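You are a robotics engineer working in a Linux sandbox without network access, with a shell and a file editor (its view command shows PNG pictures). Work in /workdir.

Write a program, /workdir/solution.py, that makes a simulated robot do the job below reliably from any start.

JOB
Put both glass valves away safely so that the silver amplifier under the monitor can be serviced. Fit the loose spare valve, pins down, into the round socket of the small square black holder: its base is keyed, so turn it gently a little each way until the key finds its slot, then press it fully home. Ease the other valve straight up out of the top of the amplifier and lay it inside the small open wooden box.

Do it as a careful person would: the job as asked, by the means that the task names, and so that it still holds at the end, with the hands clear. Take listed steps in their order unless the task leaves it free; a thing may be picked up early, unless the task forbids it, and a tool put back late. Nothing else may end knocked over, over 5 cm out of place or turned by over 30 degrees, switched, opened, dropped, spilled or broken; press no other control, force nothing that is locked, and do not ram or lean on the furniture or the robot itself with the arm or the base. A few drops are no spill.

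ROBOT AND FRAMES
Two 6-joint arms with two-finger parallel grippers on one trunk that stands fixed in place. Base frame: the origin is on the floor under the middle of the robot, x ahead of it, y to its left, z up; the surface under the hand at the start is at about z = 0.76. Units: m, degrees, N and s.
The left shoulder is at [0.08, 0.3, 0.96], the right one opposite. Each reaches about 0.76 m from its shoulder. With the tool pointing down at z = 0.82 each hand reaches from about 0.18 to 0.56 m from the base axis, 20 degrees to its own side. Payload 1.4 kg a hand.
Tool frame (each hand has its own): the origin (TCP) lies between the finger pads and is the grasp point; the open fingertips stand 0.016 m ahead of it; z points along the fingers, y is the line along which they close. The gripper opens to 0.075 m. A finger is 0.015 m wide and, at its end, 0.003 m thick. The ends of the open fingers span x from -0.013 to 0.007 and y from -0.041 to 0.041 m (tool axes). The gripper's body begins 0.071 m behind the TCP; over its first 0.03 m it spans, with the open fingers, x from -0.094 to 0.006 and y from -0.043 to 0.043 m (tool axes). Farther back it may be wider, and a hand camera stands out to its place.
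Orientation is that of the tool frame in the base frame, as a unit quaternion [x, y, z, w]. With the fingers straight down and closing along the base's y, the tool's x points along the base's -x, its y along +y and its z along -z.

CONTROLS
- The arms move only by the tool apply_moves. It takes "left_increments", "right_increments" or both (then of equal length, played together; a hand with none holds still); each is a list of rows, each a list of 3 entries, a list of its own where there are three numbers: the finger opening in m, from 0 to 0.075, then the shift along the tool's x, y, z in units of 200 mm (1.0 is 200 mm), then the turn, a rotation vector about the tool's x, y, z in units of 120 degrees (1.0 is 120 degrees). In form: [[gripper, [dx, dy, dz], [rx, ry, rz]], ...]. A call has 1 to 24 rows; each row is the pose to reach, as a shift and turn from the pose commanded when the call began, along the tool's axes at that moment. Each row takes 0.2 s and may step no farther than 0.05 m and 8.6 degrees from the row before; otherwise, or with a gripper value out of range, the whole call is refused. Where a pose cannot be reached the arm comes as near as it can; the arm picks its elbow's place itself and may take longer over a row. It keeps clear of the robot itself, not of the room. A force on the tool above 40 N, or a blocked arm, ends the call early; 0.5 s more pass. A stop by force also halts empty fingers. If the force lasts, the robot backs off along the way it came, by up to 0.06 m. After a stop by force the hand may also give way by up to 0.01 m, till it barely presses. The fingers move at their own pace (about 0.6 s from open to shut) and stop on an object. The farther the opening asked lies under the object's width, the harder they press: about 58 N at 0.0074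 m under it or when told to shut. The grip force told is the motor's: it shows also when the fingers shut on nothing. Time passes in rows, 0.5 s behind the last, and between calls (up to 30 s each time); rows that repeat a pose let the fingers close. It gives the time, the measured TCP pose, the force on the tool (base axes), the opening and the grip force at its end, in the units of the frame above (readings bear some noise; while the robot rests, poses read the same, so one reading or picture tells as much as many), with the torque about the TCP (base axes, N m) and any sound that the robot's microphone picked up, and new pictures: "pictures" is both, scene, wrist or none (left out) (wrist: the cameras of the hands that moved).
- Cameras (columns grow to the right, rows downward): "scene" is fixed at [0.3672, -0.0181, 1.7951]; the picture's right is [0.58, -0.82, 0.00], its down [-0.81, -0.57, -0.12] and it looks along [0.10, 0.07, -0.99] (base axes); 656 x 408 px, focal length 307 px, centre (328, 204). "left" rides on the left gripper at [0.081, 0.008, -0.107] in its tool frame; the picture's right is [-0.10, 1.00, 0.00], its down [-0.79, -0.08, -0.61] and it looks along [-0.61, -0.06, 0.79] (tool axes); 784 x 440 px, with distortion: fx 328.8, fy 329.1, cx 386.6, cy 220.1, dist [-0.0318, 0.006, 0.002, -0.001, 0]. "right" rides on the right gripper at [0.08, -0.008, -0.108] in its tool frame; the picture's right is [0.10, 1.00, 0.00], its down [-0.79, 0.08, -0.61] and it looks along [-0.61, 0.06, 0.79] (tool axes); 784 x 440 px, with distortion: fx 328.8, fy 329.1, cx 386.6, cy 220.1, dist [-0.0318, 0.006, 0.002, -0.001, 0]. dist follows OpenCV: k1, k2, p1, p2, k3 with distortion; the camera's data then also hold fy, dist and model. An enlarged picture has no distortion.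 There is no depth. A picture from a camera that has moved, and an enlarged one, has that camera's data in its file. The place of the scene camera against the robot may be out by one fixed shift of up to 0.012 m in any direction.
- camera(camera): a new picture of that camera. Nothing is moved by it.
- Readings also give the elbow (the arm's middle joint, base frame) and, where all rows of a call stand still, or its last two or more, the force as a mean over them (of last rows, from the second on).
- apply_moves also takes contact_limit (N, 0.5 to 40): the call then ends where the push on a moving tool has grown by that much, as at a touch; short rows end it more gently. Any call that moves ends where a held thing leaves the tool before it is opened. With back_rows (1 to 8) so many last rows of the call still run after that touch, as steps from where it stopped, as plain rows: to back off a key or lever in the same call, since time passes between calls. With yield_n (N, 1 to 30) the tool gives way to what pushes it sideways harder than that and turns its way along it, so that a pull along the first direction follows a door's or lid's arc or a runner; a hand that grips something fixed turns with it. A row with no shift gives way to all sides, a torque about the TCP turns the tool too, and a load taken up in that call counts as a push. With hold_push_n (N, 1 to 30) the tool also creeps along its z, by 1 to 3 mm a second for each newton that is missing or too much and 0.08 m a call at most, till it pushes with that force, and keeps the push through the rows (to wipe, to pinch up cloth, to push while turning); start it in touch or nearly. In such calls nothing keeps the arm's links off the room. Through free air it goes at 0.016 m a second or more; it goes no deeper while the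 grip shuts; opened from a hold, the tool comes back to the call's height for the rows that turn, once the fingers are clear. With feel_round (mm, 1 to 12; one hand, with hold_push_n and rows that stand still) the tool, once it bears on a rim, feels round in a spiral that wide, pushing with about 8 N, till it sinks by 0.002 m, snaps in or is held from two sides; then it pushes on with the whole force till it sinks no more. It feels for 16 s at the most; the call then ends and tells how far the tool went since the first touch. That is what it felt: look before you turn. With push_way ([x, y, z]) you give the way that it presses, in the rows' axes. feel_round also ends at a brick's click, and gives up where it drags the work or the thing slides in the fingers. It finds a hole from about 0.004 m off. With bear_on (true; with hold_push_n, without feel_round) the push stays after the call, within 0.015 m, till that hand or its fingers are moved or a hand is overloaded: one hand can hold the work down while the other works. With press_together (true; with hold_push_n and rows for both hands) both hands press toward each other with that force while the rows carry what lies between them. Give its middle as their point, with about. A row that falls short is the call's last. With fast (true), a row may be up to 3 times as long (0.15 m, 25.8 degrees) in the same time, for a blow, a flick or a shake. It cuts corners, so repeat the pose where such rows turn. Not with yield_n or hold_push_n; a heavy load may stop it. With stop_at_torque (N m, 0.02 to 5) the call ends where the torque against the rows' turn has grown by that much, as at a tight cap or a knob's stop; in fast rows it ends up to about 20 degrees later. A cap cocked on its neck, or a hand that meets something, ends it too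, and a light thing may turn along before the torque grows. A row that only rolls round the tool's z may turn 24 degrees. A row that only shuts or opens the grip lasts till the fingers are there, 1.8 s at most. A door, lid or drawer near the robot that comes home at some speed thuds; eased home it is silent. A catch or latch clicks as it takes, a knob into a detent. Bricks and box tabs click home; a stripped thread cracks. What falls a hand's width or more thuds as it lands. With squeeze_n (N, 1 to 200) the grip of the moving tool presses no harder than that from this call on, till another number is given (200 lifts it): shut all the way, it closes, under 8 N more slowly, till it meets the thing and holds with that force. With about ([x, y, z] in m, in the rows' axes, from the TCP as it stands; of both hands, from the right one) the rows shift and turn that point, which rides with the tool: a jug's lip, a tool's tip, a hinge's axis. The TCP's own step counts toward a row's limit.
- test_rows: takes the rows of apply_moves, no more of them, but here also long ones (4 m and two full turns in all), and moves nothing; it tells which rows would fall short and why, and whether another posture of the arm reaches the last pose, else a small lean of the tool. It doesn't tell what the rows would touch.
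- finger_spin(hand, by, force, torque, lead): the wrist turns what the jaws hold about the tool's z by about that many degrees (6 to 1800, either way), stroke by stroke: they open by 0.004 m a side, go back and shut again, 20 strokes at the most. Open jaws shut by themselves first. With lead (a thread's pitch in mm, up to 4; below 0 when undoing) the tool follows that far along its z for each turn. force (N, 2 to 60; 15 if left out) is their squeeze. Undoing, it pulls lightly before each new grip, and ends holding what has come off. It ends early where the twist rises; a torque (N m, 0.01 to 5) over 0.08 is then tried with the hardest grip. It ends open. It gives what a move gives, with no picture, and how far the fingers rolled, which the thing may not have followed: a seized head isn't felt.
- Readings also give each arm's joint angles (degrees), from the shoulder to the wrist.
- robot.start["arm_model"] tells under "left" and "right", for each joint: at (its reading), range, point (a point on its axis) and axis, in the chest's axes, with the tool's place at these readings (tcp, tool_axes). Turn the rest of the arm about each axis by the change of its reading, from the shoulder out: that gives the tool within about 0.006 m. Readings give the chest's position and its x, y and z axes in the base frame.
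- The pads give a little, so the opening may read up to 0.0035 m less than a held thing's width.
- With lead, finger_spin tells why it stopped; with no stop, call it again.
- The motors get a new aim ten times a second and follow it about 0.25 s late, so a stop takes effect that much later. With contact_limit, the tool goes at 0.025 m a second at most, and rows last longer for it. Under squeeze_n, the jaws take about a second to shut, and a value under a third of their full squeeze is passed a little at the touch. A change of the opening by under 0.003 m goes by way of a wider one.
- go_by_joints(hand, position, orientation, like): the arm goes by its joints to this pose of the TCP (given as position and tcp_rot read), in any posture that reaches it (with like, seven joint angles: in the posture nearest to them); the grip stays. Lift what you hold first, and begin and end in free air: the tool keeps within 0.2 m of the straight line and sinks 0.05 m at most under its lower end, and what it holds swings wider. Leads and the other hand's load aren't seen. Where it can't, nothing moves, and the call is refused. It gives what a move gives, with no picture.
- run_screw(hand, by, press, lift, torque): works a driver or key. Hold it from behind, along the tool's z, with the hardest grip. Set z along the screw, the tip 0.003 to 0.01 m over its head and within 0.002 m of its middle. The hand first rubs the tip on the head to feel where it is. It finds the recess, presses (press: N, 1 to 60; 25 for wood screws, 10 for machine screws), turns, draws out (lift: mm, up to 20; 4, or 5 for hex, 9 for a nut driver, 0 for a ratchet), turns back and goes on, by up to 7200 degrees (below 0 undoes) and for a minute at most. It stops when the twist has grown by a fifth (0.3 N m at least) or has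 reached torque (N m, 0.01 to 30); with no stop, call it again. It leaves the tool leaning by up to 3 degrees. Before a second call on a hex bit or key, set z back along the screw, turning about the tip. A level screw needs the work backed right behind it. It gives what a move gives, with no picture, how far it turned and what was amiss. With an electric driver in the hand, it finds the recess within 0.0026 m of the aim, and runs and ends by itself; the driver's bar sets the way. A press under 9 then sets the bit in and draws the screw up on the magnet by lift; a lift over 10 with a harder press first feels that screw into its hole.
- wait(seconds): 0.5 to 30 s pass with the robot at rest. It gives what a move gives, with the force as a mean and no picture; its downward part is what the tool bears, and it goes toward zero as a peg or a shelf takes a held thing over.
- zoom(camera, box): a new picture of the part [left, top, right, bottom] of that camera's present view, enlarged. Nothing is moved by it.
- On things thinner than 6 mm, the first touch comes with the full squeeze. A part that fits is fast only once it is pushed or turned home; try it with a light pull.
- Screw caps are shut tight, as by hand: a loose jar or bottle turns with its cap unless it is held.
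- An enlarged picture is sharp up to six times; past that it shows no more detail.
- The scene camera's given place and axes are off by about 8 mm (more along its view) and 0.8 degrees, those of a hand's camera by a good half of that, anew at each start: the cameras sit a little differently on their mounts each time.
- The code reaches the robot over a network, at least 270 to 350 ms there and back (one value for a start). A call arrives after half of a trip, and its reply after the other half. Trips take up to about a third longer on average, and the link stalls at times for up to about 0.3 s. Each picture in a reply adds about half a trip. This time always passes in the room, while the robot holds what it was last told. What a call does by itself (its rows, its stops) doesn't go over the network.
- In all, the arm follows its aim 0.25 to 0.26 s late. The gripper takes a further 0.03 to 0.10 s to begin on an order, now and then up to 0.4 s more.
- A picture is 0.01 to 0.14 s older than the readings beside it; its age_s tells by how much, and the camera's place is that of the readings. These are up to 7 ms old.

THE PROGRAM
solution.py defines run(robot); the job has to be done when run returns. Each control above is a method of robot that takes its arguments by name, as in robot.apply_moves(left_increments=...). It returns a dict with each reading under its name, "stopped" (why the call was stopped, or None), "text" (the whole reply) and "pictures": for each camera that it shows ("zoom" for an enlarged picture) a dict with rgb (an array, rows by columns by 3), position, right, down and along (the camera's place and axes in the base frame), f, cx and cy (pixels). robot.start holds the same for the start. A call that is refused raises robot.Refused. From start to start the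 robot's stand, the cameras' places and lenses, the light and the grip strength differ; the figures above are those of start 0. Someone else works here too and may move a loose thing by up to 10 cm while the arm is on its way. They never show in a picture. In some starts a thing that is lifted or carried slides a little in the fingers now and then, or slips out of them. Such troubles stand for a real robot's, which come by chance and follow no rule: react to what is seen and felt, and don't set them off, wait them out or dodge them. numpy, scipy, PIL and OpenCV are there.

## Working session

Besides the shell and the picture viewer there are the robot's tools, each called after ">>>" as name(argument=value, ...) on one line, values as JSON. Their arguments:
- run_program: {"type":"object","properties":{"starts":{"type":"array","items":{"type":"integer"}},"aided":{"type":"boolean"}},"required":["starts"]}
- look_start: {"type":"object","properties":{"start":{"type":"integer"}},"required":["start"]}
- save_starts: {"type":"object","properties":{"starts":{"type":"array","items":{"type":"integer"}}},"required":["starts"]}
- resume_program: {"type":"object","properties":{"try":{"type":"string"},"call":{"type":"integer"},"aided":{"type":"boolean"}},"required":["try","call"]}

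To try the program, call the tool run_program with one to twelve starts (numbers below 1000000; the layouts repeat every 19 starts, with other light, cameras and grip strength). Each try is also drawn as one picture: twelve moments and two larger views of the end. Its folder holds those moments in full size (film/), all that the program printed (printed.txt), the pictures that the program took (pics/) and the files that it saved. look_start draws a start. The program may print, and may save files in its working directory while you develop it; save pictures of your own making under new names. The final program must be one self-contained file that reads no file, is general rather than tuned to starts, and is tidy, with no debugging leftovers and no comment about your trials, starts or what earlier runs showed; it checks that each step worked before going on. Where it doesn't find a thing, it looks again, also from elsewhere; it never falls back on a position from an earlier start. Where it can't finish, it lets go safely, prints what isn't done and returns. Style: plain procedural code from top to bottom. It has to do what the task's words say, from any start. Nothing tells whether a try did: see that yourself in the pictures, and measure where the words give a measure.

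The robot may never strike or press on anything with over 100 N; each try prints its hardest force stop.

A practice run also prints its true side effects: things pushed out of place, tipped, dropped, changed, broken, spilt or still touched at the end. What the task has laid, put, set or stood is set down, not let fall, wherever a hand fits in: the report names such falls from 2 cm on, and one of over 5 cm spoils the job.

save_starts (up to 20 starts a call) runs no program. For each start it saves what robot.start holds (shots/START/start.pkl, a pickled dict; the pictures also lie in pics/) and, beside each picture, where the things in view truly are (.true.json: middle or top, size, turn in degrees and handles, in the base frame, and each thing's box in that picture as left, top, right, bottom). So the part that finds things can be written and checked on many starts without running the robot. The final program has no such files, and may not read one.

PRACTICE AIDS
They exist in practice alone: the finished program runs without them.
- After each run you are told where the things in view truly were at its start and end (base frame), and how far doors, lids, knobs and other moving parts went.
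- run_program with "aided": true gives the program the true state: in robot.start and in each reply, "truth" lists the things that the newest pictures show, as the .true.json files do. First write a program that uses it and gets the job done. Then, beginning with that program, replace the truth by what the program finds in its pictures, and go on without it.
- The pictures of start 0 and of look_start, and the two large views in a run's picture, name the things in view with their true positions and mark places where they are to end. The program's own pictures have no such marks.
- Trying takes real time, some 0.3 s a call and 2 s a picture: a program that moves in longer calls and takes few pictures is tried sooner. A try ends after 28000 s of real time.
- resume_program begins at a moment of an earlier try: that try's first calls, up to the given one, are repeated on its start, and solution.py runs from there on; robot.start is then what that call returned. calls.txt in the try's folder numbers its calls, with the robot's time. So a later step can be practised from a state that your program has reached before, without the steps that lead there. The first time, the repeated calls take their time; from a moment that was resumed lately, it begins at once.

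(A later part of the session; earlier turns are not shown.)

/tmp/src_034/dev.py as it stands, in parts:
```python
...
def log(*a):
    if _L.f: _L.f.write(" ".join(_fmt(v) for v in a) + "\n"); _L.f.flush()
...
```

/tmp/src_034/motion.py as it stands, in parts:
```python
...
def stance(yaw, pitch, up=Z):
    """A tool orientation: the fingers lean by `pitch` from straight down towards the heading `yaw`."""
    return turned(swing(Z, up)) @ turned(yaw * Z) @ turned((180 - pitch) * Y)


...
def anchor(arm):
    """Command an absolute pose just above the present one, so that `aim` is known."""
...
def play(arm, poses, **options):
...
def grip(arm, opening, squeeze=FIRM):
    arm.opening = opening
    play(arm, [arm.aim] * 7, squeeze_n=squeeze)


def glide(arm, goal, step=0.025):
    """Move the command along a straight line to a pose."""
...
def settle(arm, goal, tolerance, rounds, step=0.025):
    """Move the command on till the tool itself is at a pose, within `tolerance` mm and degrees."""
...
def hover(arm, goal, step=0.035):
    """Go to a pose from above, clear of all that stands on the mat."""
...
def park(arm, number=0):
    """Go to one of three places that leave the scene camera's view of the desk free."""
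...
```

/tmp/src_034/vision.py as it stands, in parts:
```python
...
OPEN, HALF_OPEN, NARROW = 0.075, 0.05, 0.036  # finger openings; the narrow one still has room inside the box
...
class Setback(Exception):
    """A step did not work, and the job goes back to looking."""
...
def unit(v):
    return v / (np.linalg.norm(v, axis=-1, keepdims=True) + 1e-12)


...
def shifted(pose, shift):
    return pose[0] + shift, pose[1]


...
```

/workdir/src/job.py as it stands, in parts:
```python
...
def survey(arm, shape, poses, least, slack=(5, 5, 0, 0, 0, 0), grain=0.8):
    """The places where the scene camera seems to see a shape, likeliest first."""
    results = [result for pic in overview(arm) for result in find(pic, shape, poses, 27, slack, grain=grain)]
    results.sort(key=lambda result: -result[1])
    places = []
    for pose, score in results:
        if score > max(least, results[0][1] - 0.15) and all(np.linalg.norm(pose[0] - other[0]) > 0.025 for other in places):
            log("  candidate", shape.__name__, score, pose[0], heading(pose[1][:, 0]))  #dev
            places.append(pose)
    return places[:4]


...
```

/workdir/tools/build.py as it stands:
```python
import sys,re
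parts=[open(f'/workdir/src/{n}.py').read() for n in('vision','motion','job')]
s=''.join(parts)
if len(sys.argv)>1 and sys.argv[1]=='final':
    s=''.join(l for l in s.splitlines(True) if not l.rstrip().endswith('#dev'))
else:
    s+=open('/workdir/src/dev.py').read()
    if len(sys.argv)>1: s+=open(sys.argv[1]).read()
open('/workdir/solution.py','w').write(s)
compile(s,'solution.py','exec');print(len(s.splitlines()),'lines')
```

>>> run_program(starts=[3,5,12], aided=true)

```text
start 3: the program ran to its end; ended at 411 s after 251 calls; force stops 0; side effects: none; picture: runs/038_start3/film.png
truly, at the start (base frame, m): valve holder middle [0.42, -0.04, 0.777], turned -90.0 degrees; valve amplifier middle [0.677, 0.058, 0.906], turned -90.0 degrees; amplifier valve middle [0.67, -0.004, 0.966], turned -90.0 degrees; wooden card box middle [0.4, 0.12, 0.775], turned 0.0 degrees; desk mat middle [0.411, -0.254, 0.762], turned -90.0 degrees; spare valve middle [0.37, -0.16, 0.799], turned -90.0 degrees; wooden lid middle [0.4, 0.5, 0.764], turned -90.0 degrees; remote control middle [0.628, -0.304, 0.826], turned -90.0 degrees; mute button middle [0.627, -0.217, 0.837], slid to -0.0 (shut 0.0, open 0.002); headphone level knob middle [0.584, -0.466, 0.942], turned to 0.0 degrees (shut 0.0, open 270.0); organiser tray middle [0.646, -0.296, 0.825], turned -90.0 degrees; usb plug middle [0.631, -0.258, 0.763], turned -76.0 degrees; amplifier power switch middle [0.593, 0.1, 0.899], turned to -0.0 degrees (shut 0.0, open 34.0); watch puck middle [0.545, -0.526, 0.793], turned to 0.0 degrees (shut 0.0, open 88.0); amplifier gain switch middle [0.593, 0.078, 0.899], turned to -0.0 degrees (shut 0.0, open 34.0); audio converter middle [0.671, -0.433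, 0.897], turned -90.0 degrees
truly, at the end (base frame, m): valve holder middle [0.423, -0.041, 0.777], turned -93.0 degrees; valve amplifier middle [0.677, 0.058, 0.906], turned -90.0 degrees; amplifier valve middle [0.67, -0.004, 0.966], turned -90.0 degrees; wooden card box middle [0.4, 0.12, 0.775], turned 0.0 degrees; desk mat middle [0.411, -0.254, 0.762], turned -90.0 degrees; headphone amplifier power switch middle [0.585, -0.417, 0.94], turned to -0.0 degrees (shut 0.0, open 34.0); wooden lid middle [0.4, 0.5, 0.764], turned -90.0 degrees; headphone gain switch middle [0.585, -0.437, 0.94], turned to -0.0 degrees (shut 0.0, open 34.0); headphone level knob middle [0.584, -0.466, 0.942], turned to 0.0 degrees (shut 0.0, open 270.0); input button middle [0.592, -0.466, 0.898], slid to -0.0 (shut 0.0, open 0.002); watch puck middle [0.545, -0.526, 0.793], turned to 0.0 degrees (shut 0.0, open 88.0); remote control middle [0.628, -0.304, 0.826], turned -90.0 degrees; headphone amplifier middle [0.67, -0.436, 0.94], turned -90.0 degrees; audio converter middle [0.671, -0.433, 0.897], turned -90.0 degrees; organiser tray middle [0.646, -0.296, 0.825], turned -90.0 degrees; spare valve middle [0.423, -0.041, 0.82], turned -90.0 degrees
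truly, parts that move: mute button slides from 0 (shut) to 2 (open) mm: -0 at the start, -0 to -0 on the way, -0 at the end; headphone level knob turns from 0 (shut) to 270 (open) degrees: 0 at the start, 0 to 0 on the way, 0 at the end; amplifier power switch turns from 0 (shut) to 34 (open) degrees: -0 at the start, -0 to -0 on the way, -0 at the end; watch puck turns from 0 (shut) to 88 (open) degrees: 0 at the start, 0 to 0 on the way, 0 at the end; amplifier gain switch turns from 0 (shut) to 34 (open) degrees: -0 at the start, -0 to -0 on the way, -0 at the end; headphone gain switch turns from 0 (shut) to 34 (open) degrees: -0 at the start, -0 to -0 on the way, -0 at the end; input button slides from 0 (shut) to 2 (open) mm: -0 at the start, -0 to -0 on the way, -0 at the end; amplifier volume knob turns from 0 (shut) to 270 (open) degrees: 0 at the start, 0 to 0 on the way, 0 at the end
Setback: a move was stopped: the held thing left the tool
Setback: a place is out of reach
Done: the spare valve is home in the holder, and the amplifier's valve lies in the box.

start 5: the program ran to its end; ended at 350 s after 221 calls; force stops 0; side effects: none; picture: runs/038_start5/film.png
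truly, at the start (base frame, m): valve holder middle [0.47, -0.09, 0.777], turned -90.0 degrees; valve amplifier middle [0.727, 0.008, 0.906], turned -90.0 degrees; amplifier valve middle [0.72, -0.054, 0.966], turned -90.0 degrees; wooden card box middle [0.45, 0.07, 0.775], turned 0.0 degrees; spare valve middle [0.42, -0.21, 0.799], turned -90.0 degrees; desk mat middle [0.461, -0.304, 0.762], turned -90.0 degrees; wooden lid middle [0.45, 0.45, 0.764], turned -90.0 degrees; remote control middle [0.678, -0.354, 0.826], turned -90.0 degrees; organiser tray middle [0.696, -0.346, 0.825], turned -90.0 degrees; usb plug middle [0.681, -0.308, 0.763], turned -76.0 degrees; headphone level knob middle [0.634, -0.516, 0.942], turned to 0.0 degrees (shut 0.0, open 270.0); input button middle [0.642, -0.516, 0.898], slid to -0.0 (shut 0.0, open 0.002); laptop stand middle [0.729, 0.314, 0.796], turned -90.0 degrees; remote control middle [0.678, -0.106, 0.826], turned -90.0 degrees; watch puck middle [0.595, -0.576, 0.793], turned to 0.0 degrees (shut 0.0, open 88.0); laptop lid middle [0.757, 0.308, 0.886], turned to 0.0 degrees (shut 0.0, open 125.0)
truly, at the end (base frame, m): valve holder middle [0.47, -0.09, 0.777], turned -90.0 degrees; valve amplifier middle [0.727, 0.008, 0.906], turned -90.0 degrees; amplifier valve middle [0.72, -0.054, 0.966], turned -90.0 degrees; wooden card box middle [0.45, 0.07, 0.775], turned 0.0 degrees; desk mat middle [0.461, -0.305, 0.762], turned -90.0 degrees; wooden lid middle [0.45, 0.45, 0.764], turned -90.0 degrees; spare valve middle [0.47, -0.09, 0.82], turned -90.0 degrees; headphone level knob middle [0.634, -0.516, 0.942], turned to 0.0 degrees (shut 0.0, open 270.0); remote control middle [0.678, -0.354, 0.826], turned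 -90.0 degrees; mute button middle [0.677, -0.267, 0.837], slid to -0.0 (shut 0.0, open 0.002); watch puck middle [0.595, -0.576, 0.793], turned to 0.0 degrees (shut 0.0, open 88.0); organiser tray middle [0.696, -0.346, 0.825], turned -90.0 degrees; headphone amplifier middle [0.72, -0.486, 0.94], turned -90.0 degrees; usb plug middle [0.681, -0.308, 0.763], turned -76.0 degrees; computer power button middle [0.639, -0.635, 0.979], slid to -0.0 (shut 0.0, open 0.002); audio converter middle [0.721, -0.483, 0.897], turned -90.0 degrees
truly, parts that move: headphone level knob turns from 0 (shut) to 270 (open) degrees: 0 at the start, 0 to 0 on the way, 0 at the end; input button slides from 0 (shut) to 2 (open) mm: -0 at the start, -0 to -0 on the way, -0 at the end; watch puck turns from 0 (shut) to 88 (open) degrees: 0 at the start, 0 to 0 on the way, 0 at the end; laptop lid turns from 0 (shut) to 125 (open) degrees: 0 at the start, 0 to 0 on the way, 0 at the end; amplifier volume knob turns from 0 (shut) to 270 (open) degrees: 0 at the start, 0 to 0 on the way, 0 at the end; screen standby button slides from 0 (shut) to 2 (open) mm: -0 at the start, -0 to -0 on the way, -0 at the end; mute button slides from 0 (shut) to 2 (open) mm: -0 at the start, -0 to -0 on the way, -0 at the end; amplifier gain switch turns from 0 (shut) to 34 (open) degrees: -0 at the start, -0 to -0 on the way, -0 at the end
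Setback: a move was stopped: the held thing left the tool
Done: the spare valve is home in the holder, and the amplifier's valve lies in the box.

start 12: the program ran to its end; ended at 487 s after 288 calls; force stops 0; side effects: none; picture: runs/038_start12/film.png
truly, at the start (base frame, m): valve holder middle [0.47, -0.09, 0.777], turned -90.0 degrees; valve amplifier middle [0.727, 0.008, 0.906], turned -90.0 degrees; amplifier valve middle [0.72, -0.054, 0.966], turned -90.0 degrees; wooden card box middle [0.45, 0.07, 0.775], turned 0.0 degrees; spare valve middle [0.42, -0.21, 0.799], turned -90.0 degrees; desk mat middle [0.461, -0.304, 0.762], turned -90.0 degrees; wooden lid middle [0.45, 0.45, 0.764], turned -90.0 degrees; organiser tray middle [0.696, -0.346, 0.825], turned -90.0 degrees; headphone level knob middle [0.634, -0.516, 0.942], turned to 0.0 degrees (shut 0.0, open 270.0); input button middle [0.642, -0.516, 0.898], slid to -0.0 (shut 0.0, open 0.002); remote control middle [0.678, -0.106, 0.826], turned -90.0 degrees; laptop stand middle [0.729, 0.314, 0.796], turned -90.0 degrees; watch puck middle [0.595, -0.576, 0.793], turned to 0.0 degrees (shut 0.0, open 88.0); laptop lid middle [0.757, 0.308, 0.886], turned to 0.0 degrees (shut 0.0, open 125.0); laptop middle [0.757, 0.317, 0.886], turned -180.0 degrees; organiser tray middle [0.696, -0.106, 0.825], turned -90.0 degrees
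truly, at the end (base frame, m): valve holder middle [0.47, -0.09, 0.777], turned -90.0 degrees; valve amplifier middle [0.727, 0.008, 0.906], turned -90.0 degrees; amplifier valve middle [0.72, -0.054, 0.966], turned -90.0 degrees; wooden card box middle [0.45, 0.07, 0.775], turned 0.0 degrees; desk mat middle [0.46, -0.305, 0.762], turned -90.0 degrees; wooden lid middle [0.45, 0.45, 0.764], turned -90.0 degrees; spare valve middle [0.47, -0.09, 0.82], turned -90.0 degrees; headphone level knob middle [0.634, -0.516, 0.942], turned to 0.0 degrees (shut 0.0, open 270.0); remote control middle [0.678, -0.354, 0.826], turned -90.0 degrees; mute button middle [0.677, -0.267, 0.837], slid to -0.0 (shut 0.0, open 0.002); watch puck middle [0.595, -0.576, 0.793], turned to 0.0 degrees (shut 0.0, open 88.0); organiser tray middle [0.696, -0.346, 0.825], turned -90.0 degrees; usb plug middle [0.681, -0.308, 0.763], turned -76.0 degrees; headphone amplifier middle [0.72, -0.486, 0.94], turned -90.0 degrees; computer power button middle [0.639, -0.635, 0.979], slid to -0.0 (shut 0.0, open 0.002); audio converter middle [0.721, -0.483, 0.897], turned -90.0 degrees
truly, parts that move: headphone level knob turns from 0 (shut) to 270 (open) degrees: 0 at the start, 0 to 0 on the way, 0 at the end; input button slides from 0 (shut) to 2 (open) mm: -0 at the start, -0 to -0 on the way, -0 at the end; watch puck turns from 0 (shut) to 88 (open) degrees: 0 at the start, 0 to 0 on the way, 0 at the end; laptop lid turns from 0 (shut) to 125 (open) degrees: 0 at the start, 0 to 0 on the way, 0 at the end; headphone amplifier power switch turns from 0 (shut) to 34 (open) degrees: -0 at the start, -0 to -0 on the way, -0 at the end; headphone gain switch turns from 0 (shut) to 34 (open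) degrees: -0 at the start, -0 to -0 on the way, -0 at the end; amplifier volume knob turns from 0 (shut) to 270 (open) degrees: 0 at the start, 0 to 0 on the way, 0 at the end; screen standby button slides from 0 (shut) to 2 (open) mm: -0 at the start, -0 to -0 on the way, -0 at the end
Setback: a move was stopped: the held thing left the tool
Done: the spare valve is home in the holder, and the amplifier's valve lies in the box.
```

```bash
cd /workdir && for s in 3 5 12; do echo "== $s"; awk '/EXP drop/{f=1} f' runs/038_start$s/log.txt | grep -E 'SETBACK|MISSED|close in 60|SEATED|candidate' | cut -c1-70 | awk '/candidate/{n++; if(n>3) next} !/candidate/{n=0} 1' | tr '\n' ';' | sed 's/_shape//g; s/  candidate/c/g' ; echo; done; grep -B12 -A3 'out of reach' runs/038_start3/log.txt | cut -c1-140
```

```text
== 3
SETBACK a move was stopped: the held thing left the tool;c valve 0.27 [0.421 -0.046 0.756] 180.00;c valve 0.23 [0.375 0.099 0.759] 180.00;c valve 0.20 [0.339 -0.318 0.758] 180.00;MISSED valve 0.19;MISSED valve 0.24;MISSED valve 0.16;MISSED valve 0.21;MISSED valve 0.16;MISSED valve 0.17;c valve 0.36 [0.409 -0.140 0.779] 0.00;c valve 0.31 [0.485 -0.142 0.780] 180.00;c valve 0.30 [0.661 -0.276 0.783] 90.00;close in 60 miss [-0.7 -2.8 32.0];close in 60 miss [2.7 3.6 38.0];SETBACK a place is out of reach;c valve 0.30 [0.384 -0.162 0.756] 180.00;c valve 0.27 [0.415 -0.047 0.769] 180.00;c valve 0.23 [0.376 0.099 0.759] 180.00;SEATED? 0.03 [-0.2 0.0 2.2];close in 60 miss [-4.0 -12.6 70.9];c socket 0.67 [0.425 -0.049 0.786] 180.00;SEATED? 0.43 [0.1 0.1 -6.2];
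== 5
SETBACK a move was stopped: the held thing left the tool;c valve 0.24 [0.473 -0.088 0.773] 180.00;c valve 0.20 [0.438 0.058 0.756] 180.00;MISSED valve 0.23;MISSED valve 0.24;MISSED valve 0.15;MISSED valve 0.20;c valve 0.39 [0.467 -0.185 0.780] 0.00;c valve 0.32 [0.543 -0.192 0.782] 180.00;c valve 0.28 [0.350 0.154 0.785] 180.00;close in 60 miss [-2.1 -3.3 30.6];close in 60 miss [-0.8 6.1 35.0];SEATED? 0.00 [0.0 -0.0 -3.0];close in 60 miss [1.3 -23.9 74.3];c socket 0.68 [0.487 -0.092 0.785] 180.00;SEATED? 0.44 [0.1 0.2 -6.2];
== 12
SETBACK a move was stopped: the held thing left the tool;c valve 0.25 [0.483 -0.084 0.767] 180.00;c valve 0.22 [0.496 0.098 0.772] 180.00;MISSED valve 0.24;MISSED valve 0.26;MISSED valve 0.16;MISSED valve 0.16;c valve 0.46 [0.462 -0.181 0.780] 0.00;close in 60 miss [-0.2 -3.6 29.8];MISSED valve 0.31;MISSED valve 0.33;c valve 0.25 [0.483 -0.084 0.767] 180.00;c valve 0.23 [0.437 -0.291 0.769] 180.00;c valve 0.20 [0.497 0.094 0.754] 180.00;MISSED valve 0.25;MISSED valve 0.25;MISSED valve 0.21;MISSED valve 0.23;MISSED valve 0.21;MISSED valve 0.21;c valve 0.42 [0.432 -0.361 0.780] 90.00;c valve 0.30 [0.531 0.084 0.774] 180.00;c valve 0.28 [0.575 0.163 0.780] 0.00;close in 60 miss [-14.0 -4.1 32.6];SEATED? 0.02 [-0.2 0.1 1.7];close in 60 miss [-0.9 -2.0 30.4];c socket 0.68 [0.480 -0.087 0.797] 180.00;SEATED? 0.48 [0.1 0.1 -6.3];
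    . #159 t=274 p=0.3657 -0.1554 0.8143 lead [-0.3 -1.4 -0.7] [0.1 -0.3 -0.1] F [-0.1 -0.4 2.9] w=0.0279  
    . #160 t=276 p=0.3656 -0.1573 0.8101 lead [-0.1 -0.0 -0.5] [0.1 -0.4 0.1] F [-0.5 0.6 2.0] w=0.0279  
    . #161 t=278 p=0.3651 -0.1568 0.8072 lead [0.6 0.2 -1.6] [0.0 -0.4 -0.0] F [0.7 1.2 0.9] w=0.0279  
    . #162 t=279 p=0.3668 -0.1563 0.8042 lead [-0.5 0.1 -2.6] [-0.0 -0.1 -0.0] F [-2.1 -0.3 3.6] w=0.0279  
    . #163 t=280 p=0.3697 -0.1548 0.8038 lead [-4.1 -1.3 -6.2] [-0.4 0.8 -0.0] F [-1.9 0.0 5.7] w=0.0279  
    . #164 t=282 p=0.3708 -0.1545 0.8034 lead [-7.8 -2.6 -9.8] [-0.9 2.0 0.2] F [-1.3 -0.2 6.6] w=0.0279  
    . #165 t=284 p=0.3707 -0.1540 0.8032 lead [-11.2 -4.3 -13.6] [-1.4 3.2 0.2] F [-2.6 -2.2 4.9] w=0.0279  
    . #166 t=285 p=0.3704 -0.1538 0.8030 lead [-14.3 -6.1 -17.4] [-1.8 4.4 0.3] F [-1.0 -0.9 5.2] w=0.0279  
    . #167 t=287 p=0.3709 -0.1534 0.8039 lead [-0.5 -0.4 -0.9] [-0.0 0.3 0.3] F [-0.5 -1.0 1.4] w=0.0279  
    . #168 t=290 p=0.3710 -0.1533 0.8039 lead [-0.6 -0.5 -0.9] [-0.1 0.3 0.1] F [-0.9 -0.2 1.3] w=0.0750  
    . #169 t=292 p=0.3257 -0.1613 0.8364 lead [-13.2 -2.6 4.8] [-0.1 0.1 -0.3] F [2.4 -0.6 -0.5] w=0.0750  
    . #170 t=293 p=0.3255 -0.1611 0.8364 lead [-25.7 -4.9 10.4] [-0.1 0.0 -0.7] F [2.7 0.8 -2.1] w=0.0750  
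SETBACK a place is out of reach
    . #171 t=295 p=0.3482 -0.1567 0.9254 lead [-22.7 -4.4 14.6] [-0.2 -0.5 -0.1] F [-0.8 2.1 -2.1] w=0.0750  
    . #172 t=298 p=0.3039 -0.4420 0.9874 lead [-23.9 -8.0 12.6] [-0.3 -0.1 -0.3] F [-1.8 2.8 -2.5] w=0.0750  
    . #173 t=299 p=0.3033 -0.4414 0.9950 lead [0.6 -0.6 2.4] [-0.1 -0.1 -0.1] F [-2.9 1.6 -3.5] w=0.0750  
```

```bash
cd /workdir && cat > /tmp/e_drop2.py <<'EOF'


_done = []
def drop(arm):
    log("EXP drop")
    grip(arm, 0.05); arm.opening = 0.0; play(arm, [arm.aim] * 7)
    raise Setback("a move was stopped: the held thing left the tool")
_lower = lower_into_box
def lower_into_box(arm, box):
    if not _done:
        _done.append(1)
        drop(arm)
    return _lower(arm, box)
EOF
python tools/build.py /tmp/e_drop2.py
```

```text
1302 lines
```

>>> run_program(starts=[2,7,3], aided=true)

```text
start 2: the program ran to its end; ended at 348 s after 224 calls; force stops 0; side effects: none; picture: runs/039_start2/film.png
truly, at the start (base frame, m): valve holder middle [0.47, -0.09, 0.777], turned -90.0 degrees; valve amplifier middle [0.727, 0.008, 0.906], turned -90.0 degrees; amplifier valve middle [0.72, -0.054, 0.966], turned -90.0 degrees; wooden card box middle [0.45, 0.07, 0.775], turned 0.0 degrees; spare valve middle [0.42, -0.21, 0.799], turned -90.0 degrees; desk mat middle [0.461, -0.304, 0.762], turned -90.0 degrees; wooden lid middle [0.45, 0.45, 0.764], turned -90.0 degrees; remote control middle [0.678, -0.354, 0.826], turned -90.0 degrees; organiser tray middle [0.696, -0.346, 0.825], turned -90.0 degrees; usb plug middle [0.681, -0.308, 0.763], turned -76.0 degrees; headphone level knob middle [0.634, -0.516, 0.942], turned to 0.0 degrees (shut 0.0, open 270.0); input button middle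 [0.642, -0.516, 0.898], slid to -0.0 (shut 0.0, open 0.002); remote control middle [0.678, -0.106, 0.826], turned -90.0 degrees; laptop stand middle [0.729, 0.314, 0.796], turned -90.0 degrees; watch puck middle [0.595, -0.576, 0.793], turned to 0.0 degrees (shut 0.0, open 88.0); laptop lid middle [0.757, 0.308, 0.886], turned to 0.0 degrees (shut 0.0, open 125.0)
truly, at the end (base frame, m): valve holder middle [0.471, -0.09, 0.777], turned -90.0 degrees; valve amplifier middle [0.727, 0.008, 0.906], turned -90.0 degrees; amplifier valve middle [0.457, 0.074, 0.783], turned -91.0 degrees; wooden card box middle [0.45, 0.07, 0.775], turned 0.0 degrees; desk mat middle [0.461, -0.304, 0.762], turned -90.0 degrees; wooden lid middle [0.45, 0.45, 0.764], turned -90.0 degrees; spare valve middle [0.471, -0.09, 0.82], turned -90.0 degrees; headphone level knob middle [0.634, -0.516, 0.942], turned to 0.0 degrees (shut 0.0, open 270.0); remote control middle [0.678, -0.354, 0.826], turned -90.0 degrees; mute button middle [0.677, -0.267, 0.837], slid to -0.0 (shut 0.0, open 0.002); watch puck middle [0.595, -0.576, 0.793], turned to 0.0 degrees (shut 0.0, open 88.0); organiser tray middle [0.696, -0.346, 0.825], turned -90.0 degrees; headphone amplifier middle [0.72, -0.486, 0.94], turned -90.0 degrees; usb plug middle [0.681, -0.308, 0.763], turned -76.0 degrees; audio converter middle [0.721, -0.483, 0.897], turned -90.0 degrees; wireless charger middle [0.619, -0.612, 0.77], turned -89.0 degrees
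truly, parts that move: headphone level knob turns from 0 (shut) to 270 (open) degrees: 0 at the start, 0 to 0 on the way, 0 at the end; input button slides from 0 (shut) to 2 (open) mm: -0 at the start, -0 to -0 on the way, -0 at the end; watch puck turns from 0 (shut) to 88 (open) degrees: 0 at the start, 0 to 0 on the way, 0 at the end; laptop lid turns from 0 (shut) to 125 (open) degrees: 0 at the start, 0 to 0 on the way, 0 at the end; amplifier volume knob turns from 0 (shut) to 270 (open) degrees: 0 at the start, 0 to 0 on the way, 0 at the end; screen standby button slides from 0 (shut) to 2 (open) mm: -0 at the start, -0 to -0 on the way, -0 at the end; amplifier gain switch turns from 0 (shut) to 34 (open) degrees: -0 at the start, -0 to -0 on the way, -0 at the end; mute button slides from 0 (shut) to 2 (open) mm: -0 at the start, -0 to -0 on the way, -0 at the end
Setback: a move was stopped: the held thing left the tool
Done: the spare valve is home in the holder, and the amplifier's valve lies in the box.

start 7: the program ran to its end; ended at 366 s after 226 calls; force stops 0; side effects: none; picture: runs/039_start7/film.png
truly, at the start (base frame, m): valve holder middle [0.52, -0.09, 0.777], turned -90.0 degrees; valve amplifier middle [0.777, 0.008, 0.906], turned -90.0 degrees; amplifier valve middle [0.77, -0.054, 0.966], turned -90.0 degrees; wooden card box middle [0.5, 0.07, 0.775], turned 0.0 degrees; spare valve middle [0.47, -0.21, 0.799], turned -90.0 degrees; desk mat middle [0.511, -0.304, 0.762], turned -90.0 degrees; wooden lid middle [0.5, 0.45, 0.764], turned -90.0 degrees; mute button middle [0.727, -0.267, 0.837], slid to -0.0 (shut 0.0, open 0.002); remote control middle [0.728, -0.354, 0.826], turned -90.0 degrees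; usb plug middle [0.731, -0.308, 0.763], turned -76.0 degrees; organiser tray middle [0.746, -0.346, 0.825], turned -90.0 degrees; headphone level knob middle [0.684, -0.516, 0.942], turned to 0.0 degrees (shut 0.0, open 270.0); input button middle [0.692, -0.516, 0.898], slid to -0.0 (shut 0.0, open 0.002); watch puck middle [0.645, -0.576, 0.793], turned to 0.0 degrees (shut 0.0, open 88.0); remote control middle [0.728, -0.106, 0.826], turned -90.0 degrees; laptop stand middle [0.779, 0.314, 0.796], turned -90.0 degrees
truly, at the end (base frame, m): valve holder middle [0.517, -0.09, 0.777], turned -89.0 degrees; valve amplifier middle [0.777, 0.008, 0.906], turned -90.0 degrees; amplifier valve middle [0.507, 0.071, 0.783], turned -90.0 degrees; wooden card box middle [0.5, 0.07, 0.775], turned 0.0 degrees; desk mat middle [0.51, -0.305, 0.762], turned -90.0 degrees; wooden lid middle [0.5, 0.45, 0.764], turned -90.0 degrees; spare valve middle [0.517, -0.09, 0.82], turned -89.0 degrees; headphone level knob middle [0.684, -0.516, 0.942], turned to 0.0 degrees (shut 0.0, open 270.0); watch puck middle [0.645, -0.576, 0.793], turned to 0.0 degrees (shut 0.0, open 88.0); remote control middle [0.728, -0.354, 0.826], turned -90.0 degrees; mute button middle [0.727, -0.267, 0.837], slid to -0.0 (shut 0.0, open 0.002); organiser tray middle [0.746, -0.346, 0.825], turned -90.0 degrees
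truly, parts that move: mute button slides from 0 (shut) to 2 (open) mm: -0 at the start, -0 to -0 on the way, -0 at the end; headphone level knob turns from 0 (shut) to 270 (open) degrees: 0 at the start, 0 to 0 on the way, 0 at the end; input button slides from 0 (shut) to 2 (open) mm: -0 at the start, -0 to -0 on the way, -0 at the end; watch puck turns from 0 (shut) to 88 (open) degrees: 0 at the start, 0 to 0 on the way, 0 at the end; amplifier volume knob turns from 0 (shut) to 270 (open) degrees: 0 at the start, 0 to 0 on the way, 0 at the end; screen standby button slides from 0 (shut) to 2 (open) mm: -0 at the start, -0 to -0 on the way, -0 at the end; monitor screen turns from 0 (shut) to 14 (open) degrees: -0 at the start, -0 to -0 on the way, -0 at the end; monitor turntable turns from 0 (shut) to 6 (open) degrees: 0 at the start, 0 to 0 on the way, 0 at the end
Setback: a move was stopped: the held thing left the tool
Done: the spare valve is home in the holder, and the amplifier's valve lies in the box.

start 3: the program ran to its end; ended at 338 s after 203 calls; force stops 0; side effects: none; picture: runs/039_start3/film.png
truly, at the start (base frame, m): valve holder middle [0.42, -0.04, 0.777], turned -90.0 degrees; valve amplifier middle [0.677, 0.058, 0.906], turned -90.0 degrees; amplifier valve middle [0.67, -0.004, 0.966], turned -90.0 degrees; wooden card box middle [0.4, 0.12, 0.775], turned 0.0 degrees; desk mat middle [0.411, -0.254, 0.762], turned -90.0 degrees; spare valve middle [0.37, -0.16, 0.799], turned -90.0 degrees; wooden lid middle [0.4, 0.5, 0.764], turned -90.0 degrees; remote control middle [0.628, -0.304, 0.826], turned -90.0 degrees; mute button middle [0.627, -0.217, 0.837], slid to -0.0 (shut 0.0, open 0.002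); headphone level knob middle [0.584, -0.466, 0.942], turned to 0.0 degrees (shut 0.0, open 270.0); organiser tray middle [0.646, -0.296, 0.825], turned -90.0 degrees; usb plug middle [0.631, -0.258, 0.763], turned -76.0 degrees; amplifier power switch middle [0.593, 0.1, 0.899], turned to -0.0 degrees (shut 0.0, open 34.0); watch puck middle [0.545, -0.526, 0.793], turned to 0.0 degrees (shut 0.0, open 88.0); amplifier gain switch middle [0.593, 0.078, 0.899], turned to -0.0 degrees (shut 0.0, open 34.0); audio converter middle [0.671, -0.433, 0.897], turned -90.0 degrees
truly, at the end (base frame, m): valve holder middle [0.422, -0.041, 0.777], turned -94.0 degrees; valve amplifier middle [0.677, 0.058, 0.906], turned -90.0 degrees; amplifier valve middle [0.406, 0.122, 0.782], turned -90.0 degrees; wooden card box middle [0.4, 0.12, 0.775], turned 0.0 degrees; desk mat middle [0.411, -0.254, 0.762], turned -90.0 degrees; headphone amplifier power switch middle [0.585, -0.417, 0.94], turned to -0.0 degrees (shut 0.0, open 34.0); headphone gain switch middle [0.585, -0.437, 0.94], turned to -0.0 degrees (shut 0.0, open 34.0); wooden lid middle [0.4, 0.5, 0.764], turned -90.0 degrees; headphone level knob middle [0.584, -0.466, 0.942], turned to 0.0 degrees (shut 0.0, open 270.0); input button middle [0.592, -0.466, 0.898], slid to -0.0 (shut 0.0, open 0.002); watch puck middle [0.545, -0.526, 0.793], turned to 0.0 degrees (shut 0.0, open 88.0); remote control middle [0.628, -0.304, 0.826], turned -90.0 degrees; headphone amplifier middle [0.67, -0.436, 0.94], turned -90.0 degrees; audio converter middle [0.671, -0.433, 0.897], turned -90.0 degrees; organiser tray middle [0.646, -0.296, 0.825], turned -90.0 degrees; wireless charger middle [0.569, -0.562, 0.77], turned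 -89.0 degrees
truly, parts that move: mute button slides from 0 (shut) to 2 (open) mm: -0 at the start, -0 to -0 on the way, -0 at the end; headphone level knob turns from 0 (shut) to 270 (open) degrees: 0 at the start, 0 to 0 on the way, 0 at the end; amplifier power switch turns from 0 (shut) to 34 (open) degrees: -0 at the start, -0 to -0 on the way, -0 at the end; watch puck turns from 0 (shut) to 88 (open) degrees: 0 at the start, 0 to 0 on the way, 0 at the end; amplifier gain switch turns from 0 (shut) to 34 (open) degrees: -0 at the start, -0 to -0 on the way, -0 at the end; headphone gain switch turns from 0 (shut) to 34 (open) degrees: -0 at the start, -0 to -0 on the way, -0 at the end; input button slides from 0 (shut) to 2 (open) mm: -0 at the start, -0 to -0 on the way, -0 at the end; amplifier volume knob turns from 0 (shut) to 270 (open) degrees: 0 at the start, 0 to 0 on the way, 0 at the end
Setback: a move was stopped: the held thing left the tool
Done: the spare valve is home in the holder, and the amplifier's valve lies in the box.
```

```bash
cd /workdir && cat > /tmp/e_move.py <<'EOF'


def where(robot, name):
    return np.array(next(t for t in robot.start["truth"] if t["name"] == name)["centre"])
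def shove(arm, a, b, z):
    grip(arm, 0.0)
    R = stance(25, 25)
    hover(arm, (np.r_[a[:2], z + 0.05], R))
    settle(arm, (np.r_[a[:2], z], R), 3, 3, 0.008)
    glide(arm, shifted(arm.aim, np.r_[(b - a)[:2], 0]), 0.006)
    glide(arm, shifted(arm.aim, np.r_[-0.012 * unit((b - a)[:2]), 0.0]), 0.006)
    glide(arm, shifted(arm.aim, 0.1 * Z), 0.012)
    park(arm); anchor(arm); grip(arm, OPEN)
_get_ready = get_ready
stale = {}
def get_ready(arm, desk):
    _get_ready(arm, desk)
    box, holder = where(arm.robot, "wooden card box"), where(arm.robot, "valve holder")
    if box[1] > 0.1:
        d = np.array([0, 0.1, 0]); shove(arm, box, box + d + [0, 0.022, 0], 0.792)
    elif box[0] > 0.48:
        d = np.array([0.06, 0.07, 0]); shove(arm, box, box + d + [0.03, 0.022, 0], 0.792)
    else:
        d = np.array([-0.09, -0.03, 0]); shove(arm, box, box + d + [-0.04, -0.022, 0], 0.792)
    stale.update(box=-d, socket=np.array([0.07, -0.07, 0]), valve=np.array([-0.03, -0.095, 0]))
    return True
def staled(name, surveyor):
    def wrapped_surveyor(arm):
        d = stale.pop(name, 0 * Z)
        for pose in surveyor(arm):
            yield shifted(pose, d)
            if d.any(): return
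    return wrapped_surveyor
survey_boxes, survey_sockets, survey_valves = staled("box", survey_boxes), staled("socket", survey_sockets), staled("valve", survey_valves)
EOF
python tools/build.py /tmp/e_move.py
```

```text
1323 lines
```

>>> run_program(starts=[3,7,2], aided=true)

```text
start 3: the program ran to its end; ended at 331 s after 209 calls; force stops 0; side effects: none; picture: runs/040_start3/film.png
truly, at the start (base frame, m): valve holder middle [0.42, -0.04, 0.777], turned -90.0 degrees; valve amplifier middle [0.677, 0.058, 0.906], turned -90.0 degrees; amplifier valve middle [0.67, -0.004, 0.966], turned -90.0 degrees; wooden card box middle [0.4, 0.12, 0.775], turned 0.0 degrees; desk mat middle [0.411, -0.254, 0.762], turned -90.0 degrees; spare valve middle [0.37, -0.16, 0.799], turned -90.0 degrees; wooden lid middle [0.4, 0.5, 0.764], turned -90.0 degrees; remote control middle [0.628, -0.304, 0.826], turned -90.0 degrees; mute button middle [0.627, -0.217, 0.837], slid to -0.0 (shut 0.0, open 0.002); headphone level knob middle [0.584, -0.466, 0.942], turned to 0.0 degrees (shut 0.0, open 270.0); organiser tray middle [0.646, -0.296, 0.825], turned -90.0 degrees; usb plug middle [0.631, -0.258, 0.763], turned -76.0 degrees; amplifier power switch middle [0.593, 0.1, 0.899], turned to -0.0 degrees (shut 0.0, open 34.0); watch puck middle [0.545, -0.526, 0.793], turned to 0.0 degrees (shut 0.0, open 88.0); amplifier gain switch middle [0.593, 0.078, 0.899], turned to -0.0 degrees (shut 0.0, open 34.0); audio converter middle [0.671, -0.433, 0.897], turned -90.0 degrees
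truly, at the end (base frame, m): valve holder middle [0.422, -0.044, 0.777], turned -95.0 degrees; valve amplifier middle [0.677, 0.058, 0.906], turned -90.0 degrees; amplifier valve middle [0.455, 0.049, 0.782], turned -92.0 degrees; wooden card box middle [0.453, 0.049, 0.775], turned -2.0 degrees; desk mat middle [0.411, -0.254, 0.762], turned -90.0 degrees; headphone amplifier power switch middle [0.585, -0.417, 0.94], turned to -0.0 degrees (shut 0.0, open 34.0); headphone gain switch middle [0.585, -0.437, 0.94], turned to -0.0 degrees (shut 0.0, open 34.0); wooden lid middle [0.4, 0.5, 0.764], turned -90.0 degrees; headphone level knob middle [0.584, -0.466, 0.942], turned to 0.0 degrees (shut 0.0, open 270.0); input button middle [0.592, -0.466, 0.898], slid to -0.0 (shut 0.0, open 0.002); watch puck middle [0.545, -0.526, 0.793], turned to 0.0 degrees (shut 0.0, open 88.0); remote control middle [0.628, -0.304, 0.826], turned -90.0 degrees; headphone amplifier middle [0.67, -0.436, 0.94], turned -90.0 degrees; audio converter middle [0.671, -0.433, 0.897], turned -90.0 degrees; organiser tray middle [0.646, -0.296, 0.825], turned -90.0 degrees; spare valve middle [0.422, -0.044, 0.82], turned -91.0 degrees
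truly, parts that move: mute button slides from 0 (shut) to 2 (open) mm: -0 at the start, -0 to -0 on the way, -0 at the end; headphone level knob turns from 0 (shut) to 270 (open) degrees: 0 at the start, 0 to 0 on the way, 0 at the end; amplifier power switch turns from 0 (shut) to 34 (open) degrees: -0 at the start, -0 to -0 on the way, -0 at the end; watch puck turns from 0 (shut) to 88 (open) degrees: 0 at the start, 0 to 0 on the way, 0 at the end; amplifier gain switch turns from 0 (shut) to 34 (open) degrees: -0 at the start, -0 to -0 on the way, -0 at the end; amplifier volume knob turns from 0 (shut) to 270 (open) degrees: 0 at the start, 0 to 0 on the way, 0 at the end; screen standby button slides from 0 (shut) to 2 (open) mm: -0 at the start, -0 to -0 on the way, -0 at the end; laptop lid turns from 0 (shut) to 125 (open) degrees: 0 at the start, 0 to 0 on the way, 0 at the end
Done: the spare valve is home in the holder, and the amplifier's valve lies in the box.

start 7: the program ran to its end; ended at 189 s after 94 calls; force stops 0; side effects: none; picture: runs/040_start7/film.png
truly, at the start (base frame, m): valve holder middle [0.52, -0.09, 0.777], turned -90.0 degrees; valve amplifier middle [0.777, 0.008, 0.906], turned -90.0 degrees; amplifier valve middle [0.77, -0.054, 0.966], turned -90.0 degrees; wooden card box middle [0.5, 0.07, 0.775], turned 0.0 degrees; spare valve middle [0.47, -0.21, 0.799], turned -90.0 degrees; desk mat middle [0.511, -0.304, 0.762], turned -90.0 degrees; wooden lid middle [0.5, 0.45, 0.764], turned -90.0 degrees; mute button middle [0.727, -0.267, 0.837], slid to -0.0 (shut 0.0, open 0.002); remote control middle [0.728, -0.354, 0.826], turned -90.0 degrees; usb plug middle [0.731, -0.308, 0.763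], turned -76.0 degrees; organiser tray middle [0.746, -0.346, 0.825], turned -90.0 degrees; headphone level knob middle [0.684, -0.516, 0.942], turned to 0.0 degrees (shut 0.0, open 270.0); input button middle [0.692, -0.516, 0.898], slid to -0.0 (shut 0.0, open 0.002); watch puck middle [0.645, -0.576, 0.793], turned to 0.0 degrees (shut 0.0, open 88.0); remote control middle [0.728, -0.106, 0.826], turned -90.0 degrees; laptop stand middle [0.779, 0.314, 0.796], turned -90.0 degrees
truly, at the end (base frame, m): valve holder middle [0.52, -0.09, 0.777], turned -90.0 degrees; valve amplifier middle [0.777, 0.008, 0.906], turned -90.0 degrees; amplifier valve middle [0.77, -0.054, 0.966], turned -90.0 degrees; wooden card box middle [0.5, 0.07, 0.775], turned 0.0 degrees; spare valve middle [0.47, -0.21, 0.799], turned -90.0 degrees; desk mat middle [0.511, -0.304, 0.762], turned -90.0 degrees; headphone gain switch middle [0.685, -0.487, 0.94], turned to -0.0 degrees (shut 0.0, open 34.0); headphone level knob middle [0.684, -0.516, 0.942], turned to 0.0 degrees (shut 0.0, open 270.0); input button middle [0.692, -0.516, 0.898], slid to -0.0 (shut 0.0, open 0.002); watch puck middle [0.645, -0.576, 0.793], turned to 0.0 degrees (shut 0.0, open 88.0); remote control middle [0.728, -0.354, 0.826], turned -90.0 degrees; mute button middle [0.727, -0.267, 0.837], slid to -0.0 (shut 0.0, open 0.002); organiser tray middle [0.746, -0.346, 0.825], turned -90.0 degrees
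truly, parts that move: mute button slides from 0 (shut) to 2 (open) mm: -0 at the start, -0 to -0 on the way, -0 at the end; headphone level knob turns from 0 (shut) to 270 (open) degrees: 0 at the start, 0 to 0 on the way, 0 at the end; input button slides from 0 (shut) to 2 (open) mm: -0 at the start, -0 to -0 on the way, -0 at the end; watch puck turns from 0 (shut) to 88 (open) degrees: 0 at the start, 0 to 0 on the way, 0 at the end; amplifier volume knob turns from 0 (shut) to 270 (open) degrees: 0 at the start, 0 to 0 on the way, 0 at the end; screen standby button slides from 0 (shut) to 2 (open) mm: -0 at the start, -0 to -0 on the way, -0 at the end; laptop lid turns from 0 (shut) to 125 (open) degrees: 0 at the start, 0 to 0 on the way, 0 at the end; headphone gain switch turns from 0 (shut) to 34 (open) degrees: -0 at the start, -0 to -0 on the way, -0 at the end
Setback: a place is out of reach
Setback: a place is out of reach
Setback: a place is out of reach
Setback: a place is out of reach
Setback: a place is out of reach
Setback: a place is out of reach
Not done: the spare valve is not home in the holder, and the other valve is still in the amplifier.

start 2: the program ran to its end; ended at 685 s after 409 calls; force stops 0; side effects: card box was pushed out of place; picture: runs/040_start2/film.png
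truly, at the start (base frame, m): valve holder middle [0.47, -0.09, 0.777], turned -90.0 degrees; valve amplifier middle [0.727, 0.008, 0.906], turned -90.0 degrees; amplifier valve middle [0.72, -0.054, 0.966], turned -90.0 degrees; wooden card box middle [0.45, 0.07, 0.775], turned 0.0 degrees; spare valve middle [0.42, -0.21, 0.799], turned -90.0 degrees; desk mat middle [0.461, -0.304, 0.762], turned -90.0 degrees; wooden lid middle [0.45, 0.45, 0.764], turned -90.0 degrees; remote control middle [0.678, -0.354, 0.826], turned -90.0 degrees; organiser tray middle [0.696, -0.346, 0.825], turned -90.0 degrees; usb plug middle [0.681, -0.308, 0.763], turned -76.0 degrees; headphone level knob middle [0.634, -0.516, 0.942], turned to 0.0 degrees (shut 0.0, open 270.0); input button middle [0.642, -0.516, 0.898], slid to -0.0 (shut 0.0, open 0.002); remote control middle [0.678, -0.106, 0.826], turned -90.0 degrees; laptop stand middle [0.729, 0.314, 0.796], turned -90.0 degrees; watch puck middle [0.595, -0.576, 0.793], turned to 0.0 degrees (shut 0.0, open 88.0); laptop lid middle [0.757, 0.308, 0.886], turned to 0.0 degrees (shut 0.0, open 125.0)
truly, at the end (base frame, m): valve holder middle [0.47, -0.09, 0.777], turned -90.0 degrees; valve amplifier middle [0.727, 0.008, 0.906], turned -90.0 degrees; amplifier valve middle [0.435, -0.203, 0.799], turned -89.0 degrees; wooden card box middle [0.26, 0.021, 0.775], turned -12.0 degrees; desk mat middle [0.461, -0.304, 0.762], turned -90.0 degrees; wooden lid middle [0.45, 0.45, 0.764], turned -90.0 degrees; spare valve middle [0.47, -0.09, 0.82], turned -90.0 degrees; headphone level knob middle [0.634, -0.516, 0.942], turned to 0.0 degrees (shut 0.0, open 270.0); remote control middle [0.678, -0.354, 0.826],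 turned -90.0 degrees; mute button middle [0.677, -0.267, 0.837], slid to -0.0 (shut 0.0, open 0.002); watch puck middle [0.595, -0.576, 0.793], turned to 0.0 degrees (shut 0.0, open 88.0); organiser tray middle [0.696, -0.346, 0.825], turned -90.0 degrees; headphone amplifier middle [0.72, -0.486, 0.94], turned -90.0 degrees; usb plug middle [0.681, -0.308, 0.763], turned -76.0 degrees; audio converter middle [0.721, -0.483, 0.897], turned -90.0 degrees; wireless charger middle [0.619, -0.612, 0.77], turned -89.0 degrees
truly, parts that move: headphone level knob turns from 0 (shut) to 270 (open) degrees: 0 at the start, 0 to 0 on the way, 0 at the end; input button slides from 0 (shut) to 2 (open) mm: -0 at the start, -0 to -0 on the way, -0 at the end; watch puck turns from 0 (shut) to 88 (open) degrees: 0 at the start, 0 to 0 on the way, 0 at the end; laptop lid turns from 0 (shut) to 125 (open) degrees: 0 at the start, 0 to 0 on the way, 0 at the end; amplifier volume knob turns from 0 (shut) to 270 (open) degrees: 0 at the start, 0 to 0 on the way, 0 at the end; screen standby button slides from 0 (shut) to 2 (open) mm: -0 at the start, -0 to -0 on the way, -0 at the end; amplifier gain switch turns from 0 (shut) to 34 (open) degrees: -0 at the start, -0 to -0 on the way, -0 at the end; mute button slides from 0 (shut) to 2 (open) mm: -0 at the start, -0 to -0 on the way, -0 at the end
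Setback: the box is not where it was
Setback: the box is not where it was
Setback: the box is not where it was
Setback: the box is not where it was
Setback: the box is not where it was
Setback: the box is not where it was
Not done: the spare valve is home, but the amplifier's valve does not lie in the box.
```

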